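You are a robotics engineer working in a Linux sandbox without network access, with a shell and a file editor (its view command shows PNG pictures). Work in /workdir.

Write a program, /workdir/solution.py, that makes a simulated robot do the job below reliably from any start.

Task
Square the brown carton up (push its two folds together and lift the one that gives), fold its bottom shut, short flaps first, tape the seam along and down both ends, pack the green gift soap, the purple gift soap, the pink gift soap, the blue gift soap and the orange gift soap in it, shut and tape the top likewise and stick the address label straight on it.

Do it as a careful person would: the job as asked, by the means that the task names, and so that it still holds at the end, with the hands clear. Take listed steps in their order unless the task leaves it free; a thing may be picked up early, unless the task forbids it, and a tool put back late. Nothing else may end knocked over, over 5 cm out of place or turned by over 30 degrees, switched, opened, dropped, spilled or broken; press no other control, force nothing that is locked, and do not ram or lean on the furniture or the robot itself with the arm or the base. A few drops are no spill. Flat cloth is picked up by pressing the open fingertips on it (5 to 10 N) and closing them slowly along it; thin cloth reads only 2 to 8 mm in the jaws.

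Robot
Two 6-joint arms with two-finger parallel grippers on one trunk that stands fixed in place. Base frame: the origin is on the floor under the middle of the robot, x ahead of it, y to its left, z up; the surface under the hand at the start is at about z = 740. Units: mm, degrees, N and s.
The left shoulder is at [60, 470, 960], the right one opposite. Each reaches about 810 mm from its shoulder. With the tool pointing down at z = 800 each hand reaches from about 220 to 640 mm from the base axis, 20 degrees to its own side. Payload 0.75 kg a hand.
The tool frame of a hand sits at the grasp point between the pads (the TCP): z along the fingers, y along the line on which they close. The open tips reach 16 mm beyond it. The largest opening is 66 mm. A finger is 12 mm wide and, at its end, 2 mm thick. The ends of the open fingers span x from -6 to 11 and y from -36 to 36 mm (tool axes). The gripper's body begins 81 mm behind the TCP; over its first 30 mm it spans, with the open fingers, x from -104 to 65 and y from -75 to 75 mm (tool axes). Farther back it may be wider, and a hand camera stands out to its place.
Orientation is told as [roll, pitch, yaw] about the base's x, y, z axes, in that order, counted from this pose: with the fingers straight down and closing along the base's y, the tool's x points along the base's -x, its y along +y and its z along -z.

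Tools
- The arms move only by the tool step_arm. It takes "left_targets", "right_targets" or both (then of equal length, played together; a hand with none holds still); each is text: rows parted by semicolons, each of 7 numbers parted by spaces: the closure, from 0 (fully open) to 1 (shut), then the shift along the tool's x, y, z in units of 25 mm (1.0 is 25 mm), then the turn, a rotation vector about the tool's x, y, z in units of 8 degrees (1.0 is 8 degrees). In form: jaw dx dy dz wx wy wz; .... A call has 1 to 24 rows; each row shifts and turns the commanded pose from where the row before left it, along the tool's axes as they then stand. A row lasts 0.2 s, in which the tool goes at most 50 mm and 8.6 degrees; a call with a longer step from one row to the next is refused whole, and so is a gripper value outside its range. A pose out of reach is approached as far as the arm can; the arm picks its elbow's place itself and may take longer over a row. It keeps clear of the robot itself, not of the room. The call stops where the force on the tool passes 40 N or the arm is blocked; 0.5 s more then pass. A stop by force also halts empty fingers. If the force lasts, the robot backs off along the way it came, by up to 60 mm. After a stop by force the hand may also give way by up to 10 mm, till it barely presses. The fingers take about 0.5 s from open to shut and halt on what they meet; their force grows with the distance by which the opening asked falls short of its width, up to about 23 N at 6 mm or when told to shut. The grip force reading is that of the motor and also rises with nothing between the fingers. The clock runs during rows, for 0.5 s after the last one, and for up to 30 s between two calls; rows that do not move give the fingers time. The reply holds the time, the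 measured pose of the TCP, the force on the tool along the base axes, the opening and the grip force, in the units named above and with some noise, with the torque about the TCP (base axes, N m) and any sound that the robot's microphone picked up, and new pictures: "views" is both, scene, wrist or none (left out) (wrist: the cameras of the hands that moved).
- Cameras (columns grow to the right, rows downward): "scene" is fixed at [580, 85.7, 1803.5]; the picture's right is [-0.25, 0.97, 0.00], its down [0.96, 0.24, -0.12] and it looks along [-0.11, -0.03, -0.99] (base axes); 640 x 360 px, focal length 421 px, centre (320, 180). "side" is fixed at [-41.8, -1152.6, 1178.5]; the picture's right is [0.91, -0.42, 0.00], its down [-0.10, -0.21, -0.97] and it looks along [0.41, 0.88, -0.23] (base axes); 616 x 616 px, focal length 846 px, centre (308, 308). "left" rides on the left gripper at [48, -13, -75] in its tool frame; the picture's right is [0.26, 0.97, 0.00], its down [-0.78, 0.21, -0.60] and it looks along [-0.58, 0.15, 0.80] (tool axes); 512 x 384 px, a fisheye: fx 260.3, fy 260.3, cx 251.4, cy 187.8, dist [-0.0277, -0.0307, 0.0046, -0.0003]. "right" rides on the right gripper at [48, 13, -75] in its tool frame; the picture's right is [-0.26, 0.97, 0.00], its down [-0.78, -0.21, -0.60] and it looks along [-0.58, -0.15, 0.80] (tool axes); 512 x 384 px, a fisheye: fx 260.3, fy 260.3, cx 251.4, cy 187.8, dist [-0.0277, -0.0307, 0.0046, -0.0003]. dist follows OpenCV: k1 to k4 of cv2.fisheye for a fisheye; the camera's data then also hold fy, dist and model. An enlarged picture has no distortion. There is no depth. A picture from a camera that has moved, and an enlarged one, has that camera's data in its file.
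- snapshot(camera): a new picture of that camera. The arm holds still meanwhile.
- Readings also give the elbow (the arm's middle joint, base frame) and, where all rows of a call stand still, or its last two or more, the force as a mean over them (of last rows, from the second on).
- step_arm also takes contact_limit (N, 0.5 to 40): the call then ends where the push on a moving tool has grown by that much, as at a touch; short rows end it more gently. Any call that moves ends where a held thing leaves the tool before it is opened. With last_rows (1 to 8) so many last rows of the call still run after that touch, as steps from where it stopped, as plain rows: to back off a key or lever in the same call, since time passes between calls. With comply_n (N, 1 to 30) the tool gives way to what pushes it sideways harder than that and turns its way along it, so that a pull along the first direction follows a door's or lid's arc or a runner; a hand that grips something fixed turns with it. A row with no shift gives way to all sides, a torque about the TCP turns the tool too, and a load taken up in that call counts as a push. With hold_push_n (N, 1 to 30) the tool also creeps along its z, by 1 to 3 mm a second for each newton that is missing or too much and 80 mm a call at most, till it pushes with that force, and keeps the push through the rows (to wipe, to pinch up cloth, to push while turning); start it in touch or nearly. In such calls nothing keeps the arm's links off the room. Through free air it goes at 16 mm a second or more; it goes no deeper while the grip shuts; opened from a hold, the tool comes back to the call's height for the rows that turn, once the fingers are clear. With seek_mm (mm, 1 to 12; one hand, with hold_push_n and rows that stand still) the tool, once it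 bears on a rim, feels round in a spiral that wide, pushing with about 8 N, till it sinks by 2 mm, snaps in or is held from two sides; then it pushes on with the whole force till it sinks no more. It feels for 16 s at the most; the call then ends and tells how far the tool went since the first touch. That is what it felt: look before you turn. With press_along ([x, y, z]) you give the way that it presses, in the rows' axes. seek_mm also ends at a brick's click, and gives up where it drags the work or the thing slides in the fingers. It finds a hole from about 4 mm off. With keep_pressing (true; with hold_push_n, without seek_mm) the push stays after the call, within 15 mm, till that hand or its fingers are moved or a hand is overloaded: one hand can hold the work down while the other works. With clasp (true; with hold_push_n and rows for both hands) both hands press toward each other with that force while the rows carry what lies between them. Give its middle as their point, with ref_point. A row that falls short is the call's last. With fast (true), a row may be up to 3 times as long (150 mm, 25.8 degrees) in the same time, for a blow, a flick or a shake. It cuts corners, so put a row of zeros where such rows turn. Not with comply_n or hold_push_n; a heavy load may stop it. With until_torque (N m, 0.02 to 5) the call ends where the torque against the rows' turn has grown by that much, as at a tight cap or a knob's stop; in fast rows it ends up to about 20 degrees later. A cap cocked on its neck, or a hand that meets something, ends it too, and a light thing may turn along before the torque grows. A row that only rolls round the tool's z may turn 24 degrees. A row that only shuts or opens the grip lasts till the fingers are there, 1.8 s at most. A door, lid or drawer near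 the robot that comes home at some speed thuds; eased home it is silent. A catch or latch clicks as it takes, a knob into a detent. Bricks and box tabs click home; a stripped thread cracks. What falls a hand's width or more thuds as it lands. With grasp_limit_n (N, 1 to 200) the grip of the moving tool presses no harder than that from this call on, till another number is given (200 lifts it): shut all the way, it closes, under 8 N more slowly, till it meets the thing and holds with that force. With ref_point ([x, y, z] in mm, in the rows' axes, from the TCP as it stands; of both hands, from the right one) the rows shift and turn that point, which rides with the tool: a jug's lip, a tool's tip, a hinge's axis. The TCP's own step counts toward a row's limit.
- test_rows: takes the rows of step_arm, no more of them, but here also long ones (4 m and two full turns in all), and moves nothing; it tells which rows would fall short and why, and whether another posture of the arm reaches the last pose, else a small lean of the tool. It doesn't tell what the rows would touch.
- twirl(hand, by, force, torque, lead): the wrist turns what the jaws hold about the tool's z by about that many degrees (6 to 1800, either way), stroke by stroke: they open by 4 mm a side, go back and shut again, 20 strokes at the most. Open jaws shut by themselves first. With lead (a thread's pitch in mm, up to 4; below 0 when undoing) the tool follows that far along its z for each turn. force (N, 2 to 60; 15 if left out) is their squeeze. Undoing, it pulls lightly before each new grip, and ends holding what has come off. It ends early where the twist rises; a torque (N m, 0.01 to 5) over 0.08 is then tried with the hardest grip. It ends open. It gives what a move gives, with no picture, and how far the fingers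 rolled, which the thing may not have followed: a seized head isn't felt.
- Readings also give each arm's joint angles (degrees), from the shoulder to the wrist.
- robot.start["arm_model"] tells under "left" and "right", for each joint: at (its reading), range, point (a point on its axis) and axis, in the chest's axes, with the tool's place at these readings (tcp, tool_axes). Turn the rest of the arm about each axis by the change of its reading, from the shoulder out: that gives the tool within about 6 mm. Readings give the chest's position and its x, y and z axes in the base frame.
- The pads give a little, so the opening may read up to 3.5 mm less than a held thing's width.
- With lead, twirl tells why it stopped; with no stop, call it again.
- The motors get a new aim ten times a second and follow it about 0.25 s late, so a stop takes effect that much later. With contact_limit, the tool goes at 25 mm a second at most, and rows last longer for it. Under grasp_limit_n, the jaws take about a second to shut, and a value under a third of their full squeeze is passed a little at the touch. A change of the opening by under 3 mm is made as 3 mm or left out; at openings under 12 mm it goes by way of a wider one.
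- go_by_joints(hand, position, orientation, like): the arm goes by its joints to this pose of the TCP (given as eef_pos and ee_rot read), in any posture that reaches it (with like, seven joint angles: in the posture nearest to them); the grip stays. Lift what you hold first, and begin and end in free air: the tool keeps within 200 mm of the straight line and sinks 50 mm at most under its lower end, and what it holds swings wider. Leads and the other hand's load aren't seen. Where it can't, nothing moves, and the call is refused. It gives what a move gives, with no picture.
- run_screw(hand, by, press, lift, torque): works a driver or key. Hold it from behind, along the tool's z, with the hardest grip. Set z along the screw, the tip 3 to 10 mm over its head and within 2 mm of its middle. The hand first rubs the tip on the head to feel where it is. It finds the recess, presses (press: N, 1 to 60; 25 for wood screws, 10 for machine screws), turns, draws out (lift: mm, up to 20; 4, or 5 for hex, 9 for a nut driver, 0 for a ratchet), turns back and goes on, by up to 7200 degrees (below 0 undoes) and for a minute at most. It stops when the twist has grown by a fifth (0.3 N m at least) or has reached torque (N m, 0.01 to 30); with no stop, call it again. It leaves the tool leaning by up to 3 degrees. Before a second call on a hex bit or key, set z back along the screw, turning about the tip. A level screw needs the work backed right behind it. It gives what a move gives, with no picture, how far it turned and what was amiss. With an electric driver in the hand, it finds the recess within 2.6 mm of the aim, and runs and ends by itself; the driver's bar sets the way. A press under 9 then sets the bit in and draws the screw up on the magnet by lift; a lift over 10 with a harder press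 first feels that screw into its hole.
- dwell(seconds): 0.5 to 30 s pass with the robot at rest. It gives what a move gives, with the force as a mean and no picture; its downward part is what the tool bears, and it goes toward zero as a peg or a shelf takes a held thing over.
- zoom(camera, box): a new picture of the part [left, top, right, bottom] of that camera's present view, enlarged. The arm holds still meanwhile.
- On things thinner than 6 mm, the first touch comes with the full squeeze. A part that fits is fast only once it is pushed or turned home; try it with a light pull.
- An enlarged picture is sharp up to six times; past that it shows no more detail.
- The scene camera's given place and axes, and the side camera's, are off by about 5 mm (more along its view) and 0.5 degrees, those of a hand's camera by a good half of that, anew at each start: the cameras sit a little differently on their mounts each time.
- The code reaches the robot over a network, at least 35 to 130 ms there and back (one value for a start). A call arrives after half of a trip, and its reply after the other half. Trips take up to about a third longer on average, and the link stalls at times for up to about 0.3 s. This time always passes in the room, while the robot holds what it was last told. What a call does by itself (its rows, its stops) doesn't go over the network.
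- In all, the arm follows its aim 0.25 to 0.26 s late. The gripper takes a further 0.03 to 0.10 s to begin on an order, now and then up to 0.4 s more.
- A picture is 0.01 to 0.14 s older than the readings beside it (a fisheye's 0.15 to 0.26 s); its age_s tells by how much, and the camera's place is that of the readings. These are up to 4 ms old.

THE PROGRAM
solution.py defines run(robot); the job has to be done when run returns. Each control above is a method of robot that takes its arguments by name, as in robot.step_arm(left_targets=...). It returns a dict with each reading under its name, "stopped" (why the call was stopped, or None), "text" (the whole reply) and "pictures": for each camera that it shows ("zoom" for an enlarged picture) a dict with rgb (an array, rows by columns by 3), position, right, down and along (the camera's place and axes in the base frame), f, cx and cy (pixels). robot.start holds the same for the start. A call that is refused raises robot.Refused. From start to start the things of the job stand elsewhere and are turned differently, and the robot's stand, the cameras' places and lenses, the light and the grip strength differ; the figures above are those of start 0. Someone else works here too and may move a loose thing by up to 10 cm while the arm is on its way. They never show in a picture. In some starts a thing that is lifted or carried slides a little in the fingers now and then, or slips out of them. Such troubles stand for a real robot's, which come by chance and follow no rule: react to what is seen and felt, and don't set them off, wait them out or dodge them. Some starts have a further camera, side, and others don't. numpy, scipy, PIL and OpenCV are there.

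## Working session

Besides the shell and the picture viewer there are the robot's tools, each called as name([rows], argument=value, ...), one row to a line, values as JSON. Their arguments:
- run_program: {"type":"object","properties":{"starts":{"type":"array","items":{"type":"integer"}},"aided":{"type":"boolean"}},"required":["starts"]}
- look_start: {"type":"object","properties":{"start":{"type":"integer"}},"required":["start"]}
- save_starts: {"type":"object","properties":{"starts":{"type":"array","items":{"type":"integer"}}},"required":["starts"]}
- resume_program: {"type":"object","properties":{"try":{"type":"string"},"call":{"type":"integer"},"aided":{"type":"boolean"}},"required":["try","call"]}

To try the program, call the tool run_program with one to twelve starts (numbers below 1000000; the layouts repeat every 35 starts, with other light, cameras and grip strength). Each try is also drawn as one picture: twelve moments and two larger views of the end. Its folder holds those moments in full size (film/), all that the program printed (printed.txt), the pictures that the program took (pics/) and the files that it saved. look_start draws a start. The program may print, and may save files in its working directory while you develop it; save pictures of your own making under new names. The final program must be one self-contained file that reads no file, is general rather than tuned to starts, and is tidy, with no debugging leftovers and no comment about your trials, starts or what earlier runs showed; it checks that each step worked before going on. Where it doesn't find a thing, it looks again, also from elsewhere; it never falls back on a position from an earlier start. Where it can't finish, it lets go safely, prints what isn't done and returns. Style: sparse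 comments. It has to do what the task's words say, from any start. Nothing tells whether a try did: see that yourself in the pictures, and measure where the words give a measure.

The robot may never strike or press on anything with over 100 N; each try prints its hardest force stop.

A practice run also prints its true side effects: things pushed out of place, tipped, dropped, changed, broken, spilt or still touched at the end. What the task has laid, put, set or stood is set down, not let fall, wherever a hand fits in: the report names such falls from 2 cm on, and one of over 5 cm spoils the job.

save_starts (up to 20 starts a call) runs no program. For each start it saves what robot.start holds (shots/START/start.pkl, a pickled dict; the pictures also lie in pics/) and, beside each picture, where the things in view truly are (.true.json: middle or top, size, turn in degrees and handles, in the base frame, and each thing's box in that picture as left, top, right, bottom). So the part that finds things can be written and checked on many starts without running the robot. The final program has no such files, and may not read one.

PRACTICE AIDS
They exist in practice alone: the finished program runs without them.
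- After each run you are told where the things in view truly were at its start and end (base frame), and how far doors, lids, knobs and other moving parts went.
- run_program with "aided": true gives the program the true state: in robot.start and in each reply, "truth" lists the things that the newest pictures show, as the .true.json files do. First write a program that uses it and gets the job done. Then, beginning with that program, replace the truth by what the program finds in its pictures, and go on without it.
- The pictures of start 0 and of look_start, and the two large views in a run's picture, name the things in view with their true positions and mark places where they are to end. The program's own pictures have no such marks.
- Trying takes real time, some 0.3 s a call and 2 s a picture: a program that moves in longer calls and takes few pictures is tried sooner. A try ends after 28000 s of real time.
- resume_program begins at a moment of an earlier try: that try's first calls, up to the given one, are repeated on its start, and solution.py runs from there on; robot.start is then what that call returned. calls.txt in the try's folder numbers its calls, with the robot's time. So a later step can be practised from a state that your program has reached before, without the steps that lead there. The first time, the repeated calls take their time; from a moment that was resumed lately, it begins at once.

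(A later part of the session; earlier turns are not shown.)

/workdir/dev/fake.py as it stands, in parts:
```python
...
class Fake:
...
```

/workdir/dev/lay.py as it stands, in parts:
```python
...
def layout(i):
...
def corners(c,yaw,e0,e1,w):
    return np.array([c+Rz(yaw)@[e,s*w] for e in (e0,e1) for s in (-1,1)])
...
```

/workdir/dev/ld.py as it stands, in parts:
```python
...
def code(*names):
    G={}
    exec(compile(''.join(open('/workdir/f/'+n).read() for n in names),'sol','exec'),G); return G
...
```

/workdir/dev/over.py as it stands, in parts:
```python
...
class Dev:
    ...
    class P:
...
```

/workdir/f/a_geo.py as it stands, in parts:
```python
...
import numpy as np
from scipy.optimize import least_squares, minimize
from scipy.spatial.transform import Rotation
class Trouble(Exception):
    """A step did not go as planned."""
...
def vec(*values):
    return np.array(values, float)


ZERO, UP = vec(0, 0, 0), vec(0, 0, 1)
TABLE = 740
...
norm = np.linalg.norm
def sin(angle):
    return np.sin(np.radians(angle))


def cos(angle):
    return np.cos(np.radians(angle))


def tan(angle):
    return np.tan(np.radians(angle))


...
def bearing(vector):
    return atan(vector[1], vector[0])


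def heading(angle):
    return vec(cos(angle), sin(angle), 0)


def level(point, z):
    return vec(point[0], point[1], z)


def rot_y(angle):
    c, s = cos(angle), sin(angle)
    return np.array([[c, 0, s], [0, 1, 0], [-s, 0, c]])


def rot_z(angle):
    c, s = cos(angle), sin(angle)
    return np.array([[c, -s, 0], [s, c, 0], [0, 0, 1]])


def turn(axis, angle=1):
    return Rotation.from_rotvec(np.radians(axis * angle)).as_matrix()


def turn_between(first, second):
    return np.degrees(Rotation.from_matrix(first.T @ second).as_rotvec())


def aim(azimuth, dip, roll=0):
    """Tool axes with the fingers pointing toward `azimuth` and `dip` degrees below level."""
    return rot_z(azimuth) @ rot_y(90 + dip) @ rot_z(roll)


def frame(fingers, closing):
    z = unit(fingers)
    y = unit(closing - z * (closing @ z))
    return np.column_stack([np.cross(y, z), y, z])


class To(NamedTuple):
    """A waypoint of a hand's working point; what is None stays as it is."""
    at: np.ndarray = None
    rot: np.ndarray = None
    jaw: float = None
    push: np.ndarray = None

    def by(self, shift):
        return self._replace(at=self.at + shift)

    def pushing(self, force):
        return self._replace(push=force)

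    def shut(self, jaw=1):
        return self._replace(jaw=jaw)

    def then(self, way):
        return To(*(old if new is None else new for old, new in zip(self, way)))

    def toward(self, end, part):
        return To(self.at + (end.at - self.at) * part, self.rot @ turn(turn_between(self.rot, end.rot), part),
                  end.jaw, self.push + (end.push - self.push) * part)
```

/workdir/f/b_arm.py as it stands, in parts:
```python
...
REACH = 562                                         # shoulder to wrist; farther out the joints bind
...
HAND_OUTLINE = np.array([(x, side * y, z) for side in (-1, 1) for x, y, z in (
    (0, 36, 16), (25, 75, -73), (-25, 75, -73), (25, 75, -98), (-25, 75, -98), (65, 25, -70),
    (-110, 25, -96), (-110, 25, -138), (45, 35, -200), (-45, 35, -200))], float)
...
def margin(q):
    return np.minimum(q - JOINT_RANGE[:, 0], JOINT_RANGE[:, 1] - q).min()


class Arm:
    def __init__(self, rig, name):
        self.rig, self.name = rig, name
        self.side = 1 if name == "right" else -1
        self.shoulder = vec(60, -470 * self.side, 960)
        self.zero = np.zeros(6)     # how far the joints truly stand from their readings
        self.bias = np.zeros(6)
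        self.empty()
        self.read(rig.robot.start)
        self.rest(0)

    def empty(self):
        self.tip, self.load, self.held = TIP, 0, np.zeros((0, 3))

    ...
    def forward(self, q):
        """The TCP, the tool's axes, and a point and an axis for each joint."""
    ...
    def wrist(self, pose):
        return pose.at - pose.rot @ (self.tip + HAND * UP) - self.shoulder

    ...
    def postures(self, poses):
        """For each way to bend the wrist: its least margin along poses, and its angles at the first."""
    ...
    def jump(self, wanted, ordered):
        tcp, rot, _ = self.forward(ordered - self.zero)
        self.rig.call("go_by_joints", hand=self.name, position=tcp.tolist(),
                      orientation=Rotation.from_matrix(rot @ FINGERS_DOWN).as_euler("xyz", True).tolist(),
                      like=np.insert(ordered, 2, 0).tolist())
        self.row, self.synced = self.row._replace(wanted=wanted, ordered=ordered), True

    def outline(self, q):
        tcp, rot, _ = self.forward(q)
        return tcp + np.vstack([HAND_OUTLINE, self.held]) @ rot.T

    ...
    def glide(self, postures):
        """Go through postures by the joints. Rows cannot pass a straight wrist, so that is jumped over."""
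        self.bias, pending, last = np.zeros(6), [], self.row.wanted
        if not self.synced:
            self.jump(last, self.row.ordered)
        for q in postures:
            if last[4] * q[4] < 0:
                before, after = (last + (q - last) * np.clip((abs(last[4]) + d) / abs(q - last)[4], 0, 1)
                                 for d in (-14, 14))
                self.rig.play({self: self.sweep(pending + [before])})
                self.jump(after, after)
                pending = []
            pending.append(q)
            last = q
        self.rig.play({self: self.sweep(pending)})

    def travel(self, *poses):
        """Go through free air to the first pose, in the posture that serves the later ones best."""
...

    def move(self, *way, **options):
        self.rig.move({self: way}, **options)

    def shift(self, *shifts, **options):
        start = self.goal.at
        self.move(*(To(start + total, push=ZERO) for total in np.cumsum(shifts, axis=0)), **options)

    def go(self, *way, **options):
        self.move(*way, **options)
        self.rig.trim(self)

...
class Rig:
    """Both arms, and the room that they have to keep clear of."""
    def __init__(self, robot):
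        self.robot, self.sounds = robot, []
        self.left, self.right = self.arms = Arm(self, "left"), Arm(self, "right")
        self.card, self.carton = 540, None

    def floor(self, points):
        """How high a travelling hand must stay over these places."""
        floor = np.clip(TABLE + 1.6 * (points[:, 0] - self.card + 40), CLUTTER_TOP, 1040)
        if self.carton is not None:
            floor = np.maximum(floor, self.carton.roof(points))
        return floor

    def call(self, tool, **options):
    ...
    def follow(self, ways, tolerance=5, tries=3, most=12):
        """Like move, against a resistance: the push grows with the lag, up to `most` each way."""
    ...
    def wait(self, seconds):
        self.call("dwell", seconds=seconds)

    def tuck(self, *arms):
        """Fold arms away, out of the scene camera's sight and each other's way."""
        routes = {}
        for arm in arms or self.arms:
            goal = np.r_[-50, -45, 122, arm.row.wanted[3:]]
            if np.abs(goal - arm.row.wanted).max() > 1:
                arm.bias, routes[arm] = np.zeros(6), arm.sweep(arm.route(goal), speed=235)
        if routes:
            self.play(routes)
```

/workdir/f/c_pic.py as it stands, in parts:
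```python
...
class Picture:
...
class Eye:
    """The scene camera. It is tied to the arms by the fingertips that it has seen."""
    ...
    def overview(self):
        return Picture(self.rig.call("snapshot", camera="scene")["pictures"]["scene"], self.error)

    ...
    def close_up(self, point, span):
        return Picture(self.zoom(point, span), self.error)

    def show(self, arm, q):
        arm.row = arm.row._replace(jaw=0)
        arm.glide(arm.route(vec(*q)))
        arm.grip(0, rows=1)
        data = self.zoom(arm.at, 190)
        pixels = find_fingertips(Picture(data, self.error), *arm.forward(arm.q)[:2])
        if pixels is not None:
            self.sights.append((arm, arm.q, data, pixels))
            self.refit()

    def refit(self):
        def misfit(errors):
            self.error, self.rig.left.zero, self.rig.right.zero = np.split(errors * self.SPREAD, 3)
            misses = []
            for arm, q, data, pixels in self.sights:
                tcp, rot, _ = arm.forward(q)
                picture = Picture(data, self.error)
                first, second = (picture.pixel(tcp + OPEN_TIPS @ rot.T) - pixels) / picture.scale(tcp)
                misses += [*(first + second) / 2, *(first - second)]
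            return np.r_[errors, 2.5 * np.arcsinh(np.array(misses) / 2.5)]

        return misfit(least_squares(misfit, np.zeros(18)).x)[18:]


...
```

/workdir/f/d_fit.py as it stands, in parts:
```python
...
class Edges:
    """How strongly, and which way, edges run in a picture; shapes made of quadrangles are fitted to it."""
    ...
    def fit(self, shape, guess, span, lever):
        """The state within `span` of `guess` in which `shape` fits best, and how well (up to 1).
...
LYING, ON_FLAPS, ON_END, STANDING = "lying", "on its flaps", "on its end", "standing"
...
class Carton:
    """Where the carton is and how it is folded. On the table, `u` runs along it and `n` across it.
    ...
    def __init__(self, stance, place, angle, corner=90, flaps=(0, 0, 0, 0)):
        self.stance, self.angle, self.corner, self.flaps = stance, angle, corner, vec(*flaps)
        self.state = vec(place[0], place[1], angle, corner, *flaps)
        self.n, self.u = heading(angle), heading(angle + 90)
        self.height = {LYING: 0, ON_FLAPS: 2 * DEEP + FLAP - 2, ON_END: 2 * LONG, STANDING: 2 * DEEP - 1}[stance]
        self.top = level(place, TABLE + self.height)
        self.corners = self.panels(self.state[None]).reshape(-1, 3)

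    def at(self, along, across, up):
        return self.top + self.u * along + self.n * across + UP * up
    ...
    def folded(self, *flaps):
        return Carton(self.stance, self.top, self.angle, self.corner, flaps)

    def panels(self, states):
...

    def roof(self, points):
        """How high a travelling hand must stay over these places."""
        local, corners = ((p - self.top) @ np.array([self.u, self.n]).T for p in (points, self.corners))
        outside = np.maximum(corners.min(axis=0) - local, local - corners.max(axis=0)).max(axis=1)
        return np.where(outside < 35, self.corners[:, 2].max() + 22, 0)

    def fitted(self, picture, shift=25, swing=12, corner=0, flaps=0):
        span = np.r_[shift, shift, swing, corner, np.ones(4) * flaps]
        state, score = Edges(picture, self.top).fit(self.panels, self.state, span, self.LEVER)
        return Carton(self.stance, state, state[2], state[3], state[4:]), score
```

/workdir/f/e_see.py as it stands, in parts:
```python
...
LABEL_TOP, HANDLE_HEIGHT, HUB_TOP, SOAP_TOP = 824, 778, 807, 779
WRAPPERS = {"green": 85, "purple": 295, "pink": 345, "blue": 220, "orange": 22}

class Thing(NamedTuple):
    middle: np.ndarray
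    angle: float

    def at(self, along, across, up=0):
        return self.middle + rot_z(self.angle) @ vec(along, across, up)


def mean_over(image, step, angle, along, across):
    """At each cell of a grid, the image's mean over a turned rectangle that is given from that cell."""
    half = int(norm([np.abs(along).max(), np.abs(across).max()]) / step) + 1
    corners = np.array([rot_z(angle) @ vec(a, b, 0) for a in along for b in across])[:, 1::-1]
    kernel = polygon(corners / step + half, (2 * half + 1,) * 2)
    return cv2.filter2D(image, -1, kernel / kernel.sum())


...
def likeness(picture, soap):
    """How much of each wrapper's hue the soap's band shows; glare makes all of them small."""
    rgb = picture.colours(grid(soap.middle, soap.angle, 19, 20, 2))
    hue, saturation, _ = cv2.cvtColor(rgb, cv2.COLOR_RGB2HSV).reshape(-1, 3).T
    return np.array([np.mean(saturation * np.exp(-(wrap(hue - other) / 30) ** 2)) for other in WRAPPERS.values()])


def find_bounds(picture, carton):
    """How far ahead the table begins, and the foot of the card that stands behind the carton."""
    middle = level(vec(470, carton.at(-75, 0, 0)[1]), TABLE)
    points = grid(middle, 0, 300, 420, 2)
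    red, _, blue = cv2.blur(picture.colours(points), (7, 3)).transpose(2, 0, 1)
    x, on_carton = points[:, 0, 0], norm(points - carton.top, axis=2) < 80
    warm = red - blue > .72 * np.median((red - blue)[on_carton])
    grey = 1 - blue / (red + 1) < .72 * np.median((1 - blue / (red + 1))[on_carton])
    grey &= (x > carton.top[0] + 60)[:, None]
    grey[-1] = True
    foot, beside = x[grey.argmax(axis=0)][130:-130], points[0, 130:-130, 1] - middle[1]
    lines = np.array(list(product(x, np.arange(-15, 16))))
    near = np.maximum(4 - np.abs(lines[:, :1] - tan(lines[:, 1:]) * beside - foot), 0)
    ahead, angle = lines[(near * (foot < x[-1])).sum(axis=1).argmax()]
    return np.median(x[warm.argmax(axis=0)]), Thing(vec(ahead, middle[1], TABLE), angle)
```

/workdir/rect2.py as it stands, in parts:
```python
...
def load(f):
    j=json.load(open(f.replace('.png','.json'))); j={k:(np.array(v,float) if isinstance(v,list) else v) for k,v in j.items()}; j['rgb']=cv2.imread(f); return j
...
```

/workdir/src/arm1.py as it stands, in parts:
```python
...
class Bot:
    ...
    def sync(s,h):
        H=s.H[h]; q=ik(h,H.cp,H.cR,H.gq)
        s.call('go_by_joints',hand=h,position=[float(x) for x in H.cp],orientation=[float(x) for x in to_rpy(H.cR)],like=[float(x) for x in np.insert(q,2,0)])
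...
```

```bash
cd /workdir && python3 - <<'E'
s=open('f/d_fit.py').read()
s=s.replace('''        self.corners = self.panels(self.state[None]).reshape(-1, 3)
''','''        self.corners = self.panels(self.state[None]).reshape(-1, 3)
        self.middle = self.corners.reshape(4, 12, 3)[:, :4].mean(axis=(0, 1))
''')
s=s.replace('''    def roof(self''','''    def tumbled(self, place, rot, gap):
        """A function that takes a pose along as the carton is turned by `rot` and held `gap` above `place`."""
        middle = level(place, TABLE + gap - ((self.corners - self.middle) @ rot.T)[:, 2].min())
        return lambda pose: pose._replace(at=middle + rot @ (pose.at - self.middle), rot=rot @ pose.rot)

    def roof(self''')
s=s.replace('''    def fitted(self, picture, shift=25, swing=12, corner=0, flaps=0):
        span = np.r_[shift, shift, swing, corner, np.ones(4) * flaps]
        state, score = Edges(picture, self.top).fit(self.panels, self.state, span, self.LEVER)
''','''    def fitted(self, edges, shift, swing, corner=0, flaps=0):
        span = np.r_[shift, shift, swing, corner, np.ones(4) * flaps]
        state, score = edges.fit(self.panels, self.state, span, self.LEVER)
''')
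open('f/d_fit.py','w').write(s)
s=open('f/b_arm.py').read()
s=s.replace("self.card, self.carton = 540, None","self.card, self.carton = Thing(vec(540, 0, TABLE), 0), None")
s=s.replace("1.6 * (points[:, 0] - self.card + 40)","1.6 * (self.card.ahead(points) + 40)")
s=s.replace('''    def move(self, *way, **options):''','''    def approach(self, start, *later, back=UP * 70):
        self.travel(start.by(back), start, *later)
        self.go(start)

    def move(self, *way, **options):''')
open('f/b_arm.py','w').write(s)
s=open('f/e_see.py').read()
i=s.index('class Thing'); j=s.index('def mean_over')
s=s[:i]+s[j:]
open('f/e_see.py','w').write(s)
s=open('f/a_geo.py').read()
s=s.replace('class To(NamedTuple)','''class Thing(NamedTuple):
    """Something that lies level, and the bearing of its length."""
    middle: np.ndarray
    angle: float

    def at(self, along, across, up=0):
        return self.middle + rot_z(self.angle) @ vec(along, across, up)

    def ahead(self, points):
        return (points - self.middle) @ heading(self.angle)


class To(NamedTuple)''')
open('f/a_geo.py','w').write(s)
s=open('f/c_pic.py').read()
s=s.replace('''    def show(self, arm, q):''','''    def from_hand(self, point):
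        """A picture of a place from the camera of the nearer hand."""
        arm = min(self.rig.arms, key=lambda arm: norm(point - arm.shoulder) + 1000 * arm.busy)
        arm.empty()
        rot = aim(bearing(point - arm.shoulder), 86)
        arm.travel(To(point + rot @ vec(130, 0, -160), rot, 0))
        data = self.rig.call("zoom", camera=arm.name, box=[76, 30, 436, 300])["pictures"]["zoom"]
        (tcp, rot, _), (read_tcp, read_rot, _) = arm.forward(arm.q), arm.forward(arm.q - arm.zero)
        place, twist = vec(*data["position"]), rot @ read_rot.T
        self.rig.tuck(arm)
        return Picture(data, np.r_[tcp + twist @ (place - read_tcp) - place, turn_between(np.eye(3), twist)])

    def find(self, name, finder, point, span):
        """What `finder` makes of a picture of a place; failing that, of a wider one, then of one from a hand."""
        for view in (lambda: self.close_up(point, span), lambda: self.close_up(point, 1.5 * span),
                     lambda: self.from_hand(point)):
            found = finder(view())
            if found:
                return found
        raise Trouble(f"{name} was not found")

    def survey(self):
        for arm in self.rig.arms:
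            seen = sum(self.show(arm, q) for q in self.SHOWN)
            self.rig.tuck(arm)
            if seen < 3:
                raise Trouble(f"the scene camera did not see the {arm.name} fingers")

    def show(self, arm, q):''').replace('''            self.refit()

    def refit''','''            self.refit()
        return pixels is not None

    def refit''').replace("        return misfit(least_squares(misfit, np.zeros(18)).x)[18:]","        misfit(least_squares(misfit, np.zeros(18)).x)")
open('f/c_pic.py','w').write(s)
s=open('f/b_arm.py').read()
s=s.replace('''        self.bias = np.zeros(6)
        self.empty()''','''        self.bias = np.zeros(6)
        self.busy = False
        self.empty()''')
s=s.replace('''        for arm in arms or self.arms:
            goal''','''        for arm in arms or [arm for arm in self.arms if not arm.busy]:
            goal''')
s=s.replace('''            if np.abs(goal - arm.row.wanted).max() > 1:
''','''            if np.abs(goal - arm.row.wanted).max() > 1:
                arm.sync()
''')
s=s.replace('''        if not self.synced:
            self.jump(last, self.row.ordered)
''','''        self.sync()
''').replace('''    def outline(self, q):''','''    def sync(self):
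        """After a stop the robot's aim is only roughly known, and rows count from it."""
        if not self.synced:
            self.jump(self.row.wanted, self.row.ordered)

    def outline(self, q):''')
open('f/b_arm.py','w').write(s)
E
cat > f/g_job.py <<'E'
# ----------------------------------------------------------------------------------------- the job

def easiest(arm, choices, poses):
    """The first choice whose poses are well within reach, or else the one that stretches the arm least."""
    return min(choices, key=lambda choice: max(REACH - 8, *(norm(arm.wrist(pose)) for pose in poses(choice))))


class Job:
    def __init__(self, robot):
        self.rig = Rig(robot)
        self.eye = Eye(self.rig)
        self.left, self.right = self.rig.arms

    @property
    def carton(self):
        return self.rig.carton

    def look(self, expected=None, **freedom):
        """Find the carton, best where it is expected; `freedom` tells how far its folds may differ."""
        expected = self.rig.carton = expected or self.carton

        def finder(picture):
            edges = Edges(picture, expected.middle)
            near, score = expected.fitted(edges, 20, 10, **freedom)
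            far, rival = expected.fitted(edges, 130, 35)
            if rival > 1.1 * score:
                near, score = far.fitted(edges, 8, 4, **freedom)
            return near if score > .14 else None

        self.rig.tuck()
        self.rig.carton = self.eye.find("the carton", finder, expected.middle, 480)
        return self.carton

    def survey(self):
        self.rig.tuck()
        self.eye.survey()
        self.label = self.find_label(vec(390, -420, LABEL_TOP), 200)
        self.soaps = self.find_soaps()
        self.right_bound = self.label.at(80, 198)[1]
        self.left_bound = min(soap.at(a, b)[1] for soap in self.soaps.values() for a in (-39, 39) for b in (-25, 25))
        self.look(Carton(LYING, (420, (self.right_bound + self.left_bound) / 2 + 60), 0, 2))
        self.edge, self.rig.card = find_bounds(self.eye.overview(), self.carton)
        self.gun_home = self.find_gun()
        self.taping_place = vec(self.edge + 115, max(self.right_bound + 155, -65), TABLE)
        self.packing_place = vec(max(self.edge + 105, 385),
                                 min(max(self.right_bound + 215, 35), self.left_bound - 98), TABLE)

    def find_label(self, near, span):
        return self.eye.find("the label", lambda picture: find_label(picture, near, span), near, 2 * span + 120)

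    def find_gun(self):
        near = self.label.at(50, 120, -40)
        return self.eye.find("the tape gun", lambda picture: find_gun(picture, near), near, 380)

    def find_soaps(self):
        """All the soaps, by the colours of their wrappers."""
        def finder(picture):
            soaps = find_soaps(picture, near, 310)
            return len(soaps) == len(WRAPPERS) and (soaps, picture)

        near = vec(490, 350, SOAP_TOP)
        soaps, picture = self.eye.find("one of the soaps", finder, near, 620)
        likenesses = np.array([likeness(picture, soap) for soap in soaps])
        if likenesses.max(axis=1).min() < .1:
            picture = self.eye.from_hand(np.mean([soap.middle for soap in soaps], axis=0))
            likenesses += [likeness(picture, soap) for soap in soaps]
        _, order = linear_sum_assignment(-likenesses.T)
        return {colour: soaps[index] for colour, index in zip(WRAPPERS, order)}

    # ------------------------------------------------------------------------------------ squaring

    def square(self):
        for _ in range(3):
            flat, goal = self.carton, self.squaring_place()
            if flat.corner > 20 or max(norm(flat.at(u, 0, 0) - goal.at(u, 0, 0)) for u in (-260, 110)) < 7:
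                break
            self.slide(flat, goal)
            self.look(goal)
        self.pin()
        flat = self.look()
        self.lift_fold(flat)
        if abs(self.look(Carton(LYING, flat.top, flat.angle, 88), corner=20).corner - 90) > 7:
            raise Trouble("the carton is not square")

    def squaring_place(self):
        """Clear of the robot's deck, the card, the tape board and, if there is room, the soaps."""
        card, y = self.rig.card, np.clip(self.left_bound - 160, self.right_bound + 284, self.right_bound + 300)
        choices = [Carton(LYING, (x, y), angle, 2) for angle in (0, card.angle / 2, card.angle)
                   for x in np.arange(max(452, self.edge + 140), 420, -3)]
        return min(choices, key=lambda flat: 2 * max(card.ahead(flat.corners).max() + 8, 0)
                   + max(max(326, self.edge + 16) - flat.at(-22, -121, 0)[0], 0))

    def slide(self, flat, goal):
        """Move the flat carton with a fingertip of each hand pressed on it."""
        def pose(arm, part):
            along = 85 if arm is self.left else -225
            at = flat.at(along, across, 12) * (1 - part) + goal.at(along, across, 12) * part
            return To(at, aim(bearing(at - arm.shoulder), 77), 1)

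        across, parts = np.clip(390 - flat.top[0], -35, 35), np.linspace(0, 1, 6)
        for arm in self.rig.arms:
            arm.approach(pose(arm, 0).by(UP * 12), pose(arm, 1), back=UP * 100)
        self.rig.move({arm: [pose(arm, 0).pushing(-6 * UP)] for arm in self.rig.arms}, speed=20)
        self.rig.move({arm: [pose(arm, part) for part in parts[1:]] for arm in self.rig.arms}, speed=40)
        for _ in range(2):
            self.rig.move({arm: [To(arm.goal.at + level(pose(arm, 1).at - arm.at, 0)), To()] for arm in self.rig.arms})
        self.rig.move({arm: [To(arm.at + UP * 8, push=ZERO), To(arm.at + UP * 110)] for arm in self.rig.arms}, speed=70)

    def pin(self):
        """Hold the lowest wall down by the narrow ledge of its flap that the flap above leaves bare."""
        flat, arm = self.carton, self.left

        def pose(across, up):
            return To(flat.at(-22, across, up), aim(flat.angle - 10, 47, 90), 1)

        arm.approach(pose(-100, 22), pose(-128, 3), back=UP * 100)
        height = arm.feel(24)[2] - TABLE - 4
        arm.move(pose(-100, height + 14), pose(-126, height + 14), speed=40)
        arm.go(pose(-126, height), speed=20)
        arm.move(pose(-112, height), speed=15)
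        arm.move(pose(-113, height - 5).pushing(-10 * UP), To(), speed=15)
        arm.busy = True
        if arm.at[2] > TABLE + height - 2:
            raise Trouble("the finger missed the ledge")

    def lift_fold(self, flat):
        """Hook a finger under the far fold and take it over, well past upright, as it springs back."""
        arm = self.right
        arm.tip = vec(0, -33, 16)

        def pose(along, up, dip=60):
            return To(flat.at(along, -91, up), frame(aim(flat.angle + 88, dip)[:, 2], UP), 0)

        def over(angle):
            radius, dip = np.interp(angle, (90, 110), (146, 138)), np.interp(angle, (90, 135), (60, 46))
            return pose(-110 - radius * cos(angle), 2 + radius * sin(angle), dip)

        arm.approach(pose(-266, 12), over(90), over(140), back=UP * 120)
        height = arm.feel(21)[2] - TABLE + 2
        arm.go(pose(-266, height + 4), pose(-266, height), speed=15)
        arm.move(pose(-255, height), To(push=3 * flat.u), speed=15)
        arm.move(*map(over, np.arange(5, 91, 8.5)), speed=35)
        arm.move(*map(over, np.arange(98, 139, 8)), speed=50)
        self.rig.wait(5)
        arm.move(*(over(angle).pushing(ZERO) for angle in np.arange(128, 75, -10)), speed=70)
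        arm.shift(UP * 70 - flat.u * 20)
        self.left.shift(UP * 25 - flat.n * 4, UP * 80 - flat.n * 30)
        arm.empty()
        self.left.busy = False

    def stand_up(self):
        """Take the lying carton by its upper flap and stand it at the taping place, bottom up."""
        tube, arm = self.carton, self.right
        goal = Carton(ON_FLAPS, self.taping_place, TAPING_ANGLE)
        arm.tip = ZERO

        def way(along):
            grip = To(level(tube.middle, TABLE + 152) + tube.u * along - tube.n * 98, aim(tube.angle + 20, 0, -90), 0)
            over, swing = goal.top + vec(15, 15, 0), goal.angle - 180 - tube.angle
            moves = [tube.tumbled(tube.middle + (over - tube.middle) * t, turn(tube.u, 90 * t), 28)
                     for t in np.linspace(0, 1, 10)]
            moves += [tube.tumbled(over + (goal.top - over) * t, rot_z(swing * t) @ turn(tube.u, 90), 22)
                      for t in np.linspace(0, 1, 10)[1:]]
            return [grip] + [move(grip).shut() for move in moves]

        grip, *carried = way(easiest(arm, (-20, -35, -50), way))
        back = -grip.rot[:, 2]
        arm.approach(grip.by(back * 56 + UP * 23), grip, *carried, back=UP * 60)
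        arm.go(grip.by(back * 38 + UP * 3), grip, speed=50)
        arm.grip(1, rows=5)
        if not 1 < arm.gap < 8:
            raise Trouble("the flap is not in the jaws")
        arm.load = .09
        arm.go(*carried)
        arm.move(carried[-1].by(-UP * 22), speed=20)
        arm.empty()
        arm.grip(.4)
        arm.shift(UP * 75)
        self.look(goal, corner=10, flaps=6)

    # ------------------------------------------------------------------------- folding the bottom

    def fold_bottom(self):
        self.fold_short_flaps()
        self.fold_long_flaps()

    def fold_short_flaps(self):
        """Both at once, so that the light carton stays put, and far past level, as they spring back."""
        box = self.carton

        def pose(arm, angle, off=3, lean=0):
            inward, length = arm.side * box.u, np.interp(angle, (40, 100, 150), (52, 44, 40))
            at = box.at(-arm.side * 111, 20, -6) + flap_point(inward, angle, length, off)
            if arm is self.right:
                slant = tan(15) * box.n + tan(np.interp(angle, (0, 80, 150), (3, 8, 0))) * inward
            else:
                slant = tan(10) * box.n + tan(np.interp(angle, (0, 90, 150), (25, 20, 2))) * inward
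            return To(at, frame(slant - UP, box.u), 1)

        angles = np.linspace(0, 150, 11)
        for arm in self.rig.arms:
            arm.approach(pose(arm, 0, 30), pose(arm, 60), pose(arm, 150), back=UP * 55 - box.u * arm.side * 20)
        self.rig.follow({arm: [pose(arm, angle) for angle in angles] for arm in self.rig.arms})
        self.rig.wait(6)
        self.rig.move({arm: [pose(arm, angle).pushing(ZERO) for angle in (140, 120, 100, 80, 60)]
                       + [pose(arm, 60).by(UP * 80 - box.u * arm.side * 15)] for arm in self.rig.arms})
        if self.look(box.folded(90, 90, 0, 0), corner=6, flaps=(40, 40, 8, 8)).flaps[:2].min() < 62:
            raise Trouble("a short flap stands up")

    def fold_long_flaps(self):
        box = self.carton

        def pose(arm, angle, off=3):
            length = np.interp(angle, (30, 85), (58, 48))
            at = box.at(20, -arm.side * 77, -2) + flap_point(arm.side * box.n, angle, length, off)
            return To(at, aim(box.angle + (30 if arm is self.right else 225), 38), 1)

        for arm in self.rig.arms:
            arm.approach(pose(arm, 0, 25), pose(arm, 85), back=UP * 70 - arm.side * (box.n + box.u) * 20)
        self.rig.follow({arm: [pose(arm, angle) for angle in np.linspace(-5, 85, 9)[1:]] for arm in self.rig.arms})
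        self.rig.wait(5)
        self.rig.move({arm: [pose(arm, angle).pushing(ZERO) for angle in (80, 60, 40)]
                       + [pose(arm, 40).by(UP * 55 - arm.side * (box.n + box.u) * 25)] for arm in self.rig.arms})
        if self.look(box.folded(80, 80, 50, 50), flaps=(0, 0, 25, 25)).flaps[2:].min() < 35:
            raise Trouble("a long flap stands up")

    # -------------------------------------------------------------------------------------- taping

    def tape(self):
        gun = self.find_gun()
        self.hold_shut()
        self.look(self.carton.folded(90, 90, 90, 90))
        self.take_gun(gun)
        self.run_tape()
        self.put_gun()
        self.look()

    def hold_shut(self):
        box, arm = self.carton, self.left

        def pose(up):
            return To(box.at(92, 0, up), aim(box.angle - 90, 48), 0)

        arm.approach(pose(70), pose(0), back=UP * 20)
        self.rig.follow({arm: [pose(up) for up in (45, 30, 15, 5)]}, tries=2)
        arm.move(pose(0).pushing(-16 * UP))
        arm.busy = True
        if arm.at[2] > box.top[2] + 14:
            raise Trouble("the flaps do not go down")

    def take_gun(self, gun):
        """A light grip lets the gun's head sink until its handle bears on the hand; then the grip tightens."""
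        arm = self.right
        arm.tip = ZERO
        grip = To(gun.at(36, 0, 4), turn(heading(gun.angle), -6) @ aim(gun.angle, 72, 180), .4)
        arm.approach(grip.by(UP * 50), grip, back=UP * 80)
        arm.go(grip, speed=40)
        arm.grip(1, rows=8, grasp_limit_n=15)
        if not 15 < arm.gap < 27:
            raise Trouble("the gun's handle is not in the jaws")
        arm.load = .4
        arm.move(*(To(gun.at(226 - 190 * cos(angle), 0, 4 + 190 * sin(angle))) for angle in (15, 28, 40)), speed=60)
        arm.shift(UP * 15, speed=60)
        arm.grip(1, rows=5, grasp_limit_n=200)
        arm.shift(UP * 80)
        if not 15 < arm.gap < 27:
            raise Trouble("the gun slipped")
        arm.tip, arm.busy = ROLLER, True

    def run_tape(self):
        box, arm, other = self.carton, self.right, self.left
        u, n = box.u, box.n

        def pose(along, up, tilt, push=ZERO):
            down, back = -UP * cos(tilt) - u * sin(tilt), -u * cos(tilt) + UP * sin(tilt)
            rot = np.column_stack([down, back, np.cross(down, back)]) @ rot_y(COCK) @ GUN_IN_HAND.T
            return To(box.at(along, 0, up), rot, 1, push)

        start = pose(-160, 60, -20)
        _, q = arm.postures([start, pose(-128, -52, -45), pose(0, 12, 0), pose(125, -55, 55)])[0]
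        arm.glide([GUN_CARRY, q])
        arm.go(pose(-145, -15, -40), pose(-145, -40, -52))
        arm.move(*(pose(-124, up, -52, 4 * u) for up in (-40, 8)), pose(-121, 22, -46, 4 * u),
                 pose(-113, 30, -38, 3 * u), pose(-102, 28, -30, 2 * u), speed=20)
        arm.move(pose(-96, 20, -28, -5 * UP), pose(-40, 18, -12, -7 * UP), pose(35, 16, 0, -7 * UP), speed=30)
        other.move(To(push=ZERO), To(box.at(105, 20, 35)))
        brace = To(box.at(10, 58, 0), aim(box.angle + 215, 48), 1)
        other.move(brace.by(u * 40 + n * 12 + UP * 40))
        other.go(brace.by(UP * 20))
        other.move(brace.pushing(-14 * UP), speed=30)
        arm.move(pose(95, 14, 28, -7 * UP), speed=30)
        arm.move(pose(115, 14, 38, -3 * UP), pose(134, 10, 45), pose(134, -18, 55),
                 pose(125, -18, 55, -4 * u), pose(125, -57, 55, -4 * u), speed=20)
        arm.move(pose(125, -57, 42, -4 * u), speed=20, spin=15)
        arm.shift(u * 25, speed=30)
        arm.shift(UP * 130)
        self.rig.move({other: [brace.by(UP * 40).pushing(ZERO), brace.by(UP * 130 + u * 60 + n * 40)],
                       arm: [pose(0, 90, 0)]})
        other.busy = False

    def put_gun(self):
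        arm, home = self.right, self.gun_home
        arm.tip = ZERO

        def pose(angle):
            return To(home.at(220 - 192 * cos(angle), 12, 192 * sin(angle)), aim(home.angle, 72, 180))

        arm.glide([GUN_CARRY, arm.postures([pose(0).by(UP * 220), pose(0)])[0][1]])
        arm.go(pose(37).by(UP * 25))
        arm.move(pose(37), pose(33), speed=30)
        arm.grip(1, grasp_limit_n=9)
        arm.load = .2
        arm.move(*map(pose, (26, 18, 9, 0)), speed=30)
        arm.load = 0
        arm.grip(.45, rows=4, grasp_limit_n=200)
        arm.shift(UP * 30 - arm.rot[:, 2] * 60, UP * 80)
        arm.empty()
        arm.busy = False


def flap_point(inward, angle, length, off):
    """From a flap's hinge to a point `off` outside its face, when it is folded in by `angle`."""
    return length * (inward * sin(angle) + UP * cos(angle)) + off * (UP * sin(angle) - inward * cos(angle))


TAPING_ANGLE, COCK = 52, 12
GUN_IN_HAND = np.array([(sin(35), 0, cos(35)), (0, -1, 0), (cos(35), 0, -sin(35))]).T
ROLLER = vec(118, 28, 162)
GUN_CARRY = vec(10, 0, 90, 0, 60, -60)


E
sed -i 's/from scipy.optimize import least_squares, minimize/from scipy.optimize import least_squares, linear_sum_assignment/' f/a_geo.py
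cat > dev/dry2.py <<'E'
"kinematic dry run of the job over layouts: python3 dry2.py [-v] layouts..."
from ld import *
from lay import layout
from fake import Fake
import traceback,os
G=code(*sorted(f for f in os.listdir('/workdir/f') if f.endswith('.py'))); globals().update(G)
B=pickle.load(open('/workdir/dev/bounds.pkl','rb'))
def bounds(i):
    E,c,a=B[i]; lx=layout(i)['label'][0]
    if i in (9,16,17,21,34): E=min((208,258,308),key=lambda e:abs(lx-e-118)); c=(E+(355 if i==34 else 378),c[1],740)
    return E,Thing(vec(*c),a)
G['SAG'][:]=0; G['STICTION'][:]=0; G['STICTION_LOADED'][:]=0; G['STIFFNESS'][:]*=1e3
class Dry(Job):
    stage=''
    def look(s,expected=None,**k):
        if expected is not None and not hasattr(s,'edge'): expected=Carton(LYING,s.L['c'],s.L['yaw']+90,2)
        s.rig.carton=expected or s.carton; s.rig.tuck(); return s.carton
    def find_label(s,*a): return Thing(vec(*s.L['label'],824),s.L.get('lyaw',-90)+90)
    def find_gun(s): return Thing(s.label.at(0,109,-46),s.label.angle)
    def find_soaps(s): return {k:Thing(vec(*c,779),y) for k,(c,y) in s.L['soaps'].items()}
Eye.survey=lambda s:None
def feel(s,reach,way=-UP): z=752 if s.side<0 else 741.5; s.move(To(level(s.at,z))); return s.at
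Arm.feel=feel
_read=Arm.read
def read(s,r):
    _read(s,r); s.gap=getattr(s.rig,'gap',s.gap)
Arm.read=read
GAPS=dict(stand_up=3,take_gun=21,splay=3,drag=3,pack=49,take_label=.5)
def wrapstage(n):
    f=getattr(Job,n)
    def g(s,*a,**k):
        old=s.stage; s.stage=n; s.rig.gap=GAPS.get(n,getattr(s.rig,'gap',0)); r=f(s,*a,**k); s.stage=old; return r
    setattr(Dry,n,g)
ST='slide pin lift_fold stand_up fold_short_flaps fold_long_flaps hold_shut take_gun run_tape put_gun clasp splay pack drag fold_top_short fold_first_long fold_last_long take_label lay_label press_label'.split()
for n in ST:
    if hasattr(Job,n): wrapstage(n)
if os.path.exists('/workdir/dev/dry_extra.py'): exec(open('/workdir/dev/dry_extra.py').read())
V='-v' in sys.argv; ids=[int(a) for a in sys.argv[1:] if a[0]!='-'] or range(35)
for i in ids:
    r=Fake(i,G); j=Dry(r); j.L=layout(i); G['find_bounds']=lambda *a:bounds(i); W={}
    def watch(h,q):
        a=r.A[h]; p,R,(P,_)=a.forward(q); o=p+HAND_OUTLINE@R.T; w=W.setdefault((j.stage,h[0]),[0,999,999,999,999])
        low=o[o[:,2]<839]; w[0]=max(w[0],norm(P[3]-P[0])); w[1]=min(w[1],margin(q)); w[2]=min(w[2],abs(q[4]))
        w[3]=min(w[3],low[:,0].min()-185 if len(low) else 999); w[4]=min(w[4],((o[:,2]-740)*.45-j.rig.card.ahead(o)).min())
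    r.watch=watch; msg=''
    try:
        for step in STEPS: step(j) if callable(step) else getattr(j,step)()
    except Trouble as t: msg=f'FAIL {j.stage}: {t}'+(traceback.format_exc() if V else '')
    bad=[f"{k[0][:12]}.{k[1]}:"+','.join(n+f'{v:.0f}' for n,v,b in zip(('w','m','s','deck','card'),w,(w[0]>564,w[1]<3,w[2]<6,w[3]<0,w[4]<5)) if b or V) for k,w in W.items() if V or w[0]>564 or w[1]<3 or w[2]<6 or w[3]<0 or w[4]<5]
    print(i,f't{r.t:.0f}',('\n  ' if V else ' ').join(bad),msg)
E
echo "STEPS='survey square stand_up fold_bottom tape'.split()" > dev/dry_extra.py; cd dev; time python3 dry2.py -v 20
```

```text
20 t316 .l:w486,m41,s47,deck999,card202
  .r:w577,m27,s47,deck999,card190
  slide.l:w456,m34,s32,deck149,card183
  slide.r:w478,m27,s31,deck149,card156
  pin.l:w435,m28,s38,deck6,card257
  lift_fold.r:w499,m32,s28,deck110,card213
  lift_fold.l:w430,m29,s39,deck3,card287
  stand_up.r:w547,m27,s37,deck21,card238
  fold_short_f.l:w553,m28,s47,deck999,card315
  fold_short_f.r:w567,m31,s54,deck999,card207
  fold_long_fl.l:w465,m44,s29,deck999,card269
  fold_long_fl.r:w358,m46,s31,deck999,card328
  hold_shut.l:w456,m51,s31,deck999,card304
  take_gun.r:w431,m24,s24,deck86,card236
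  run_tape.r:w562,m27,s42,deck999,card65
  run_tape.l:w509,m38,s21,deck999,card254
  put_gun.r:w493,m26,s18,deck78,card242 
real	0m2.193s
user	0m2.168s
sys	0m0.105s
```

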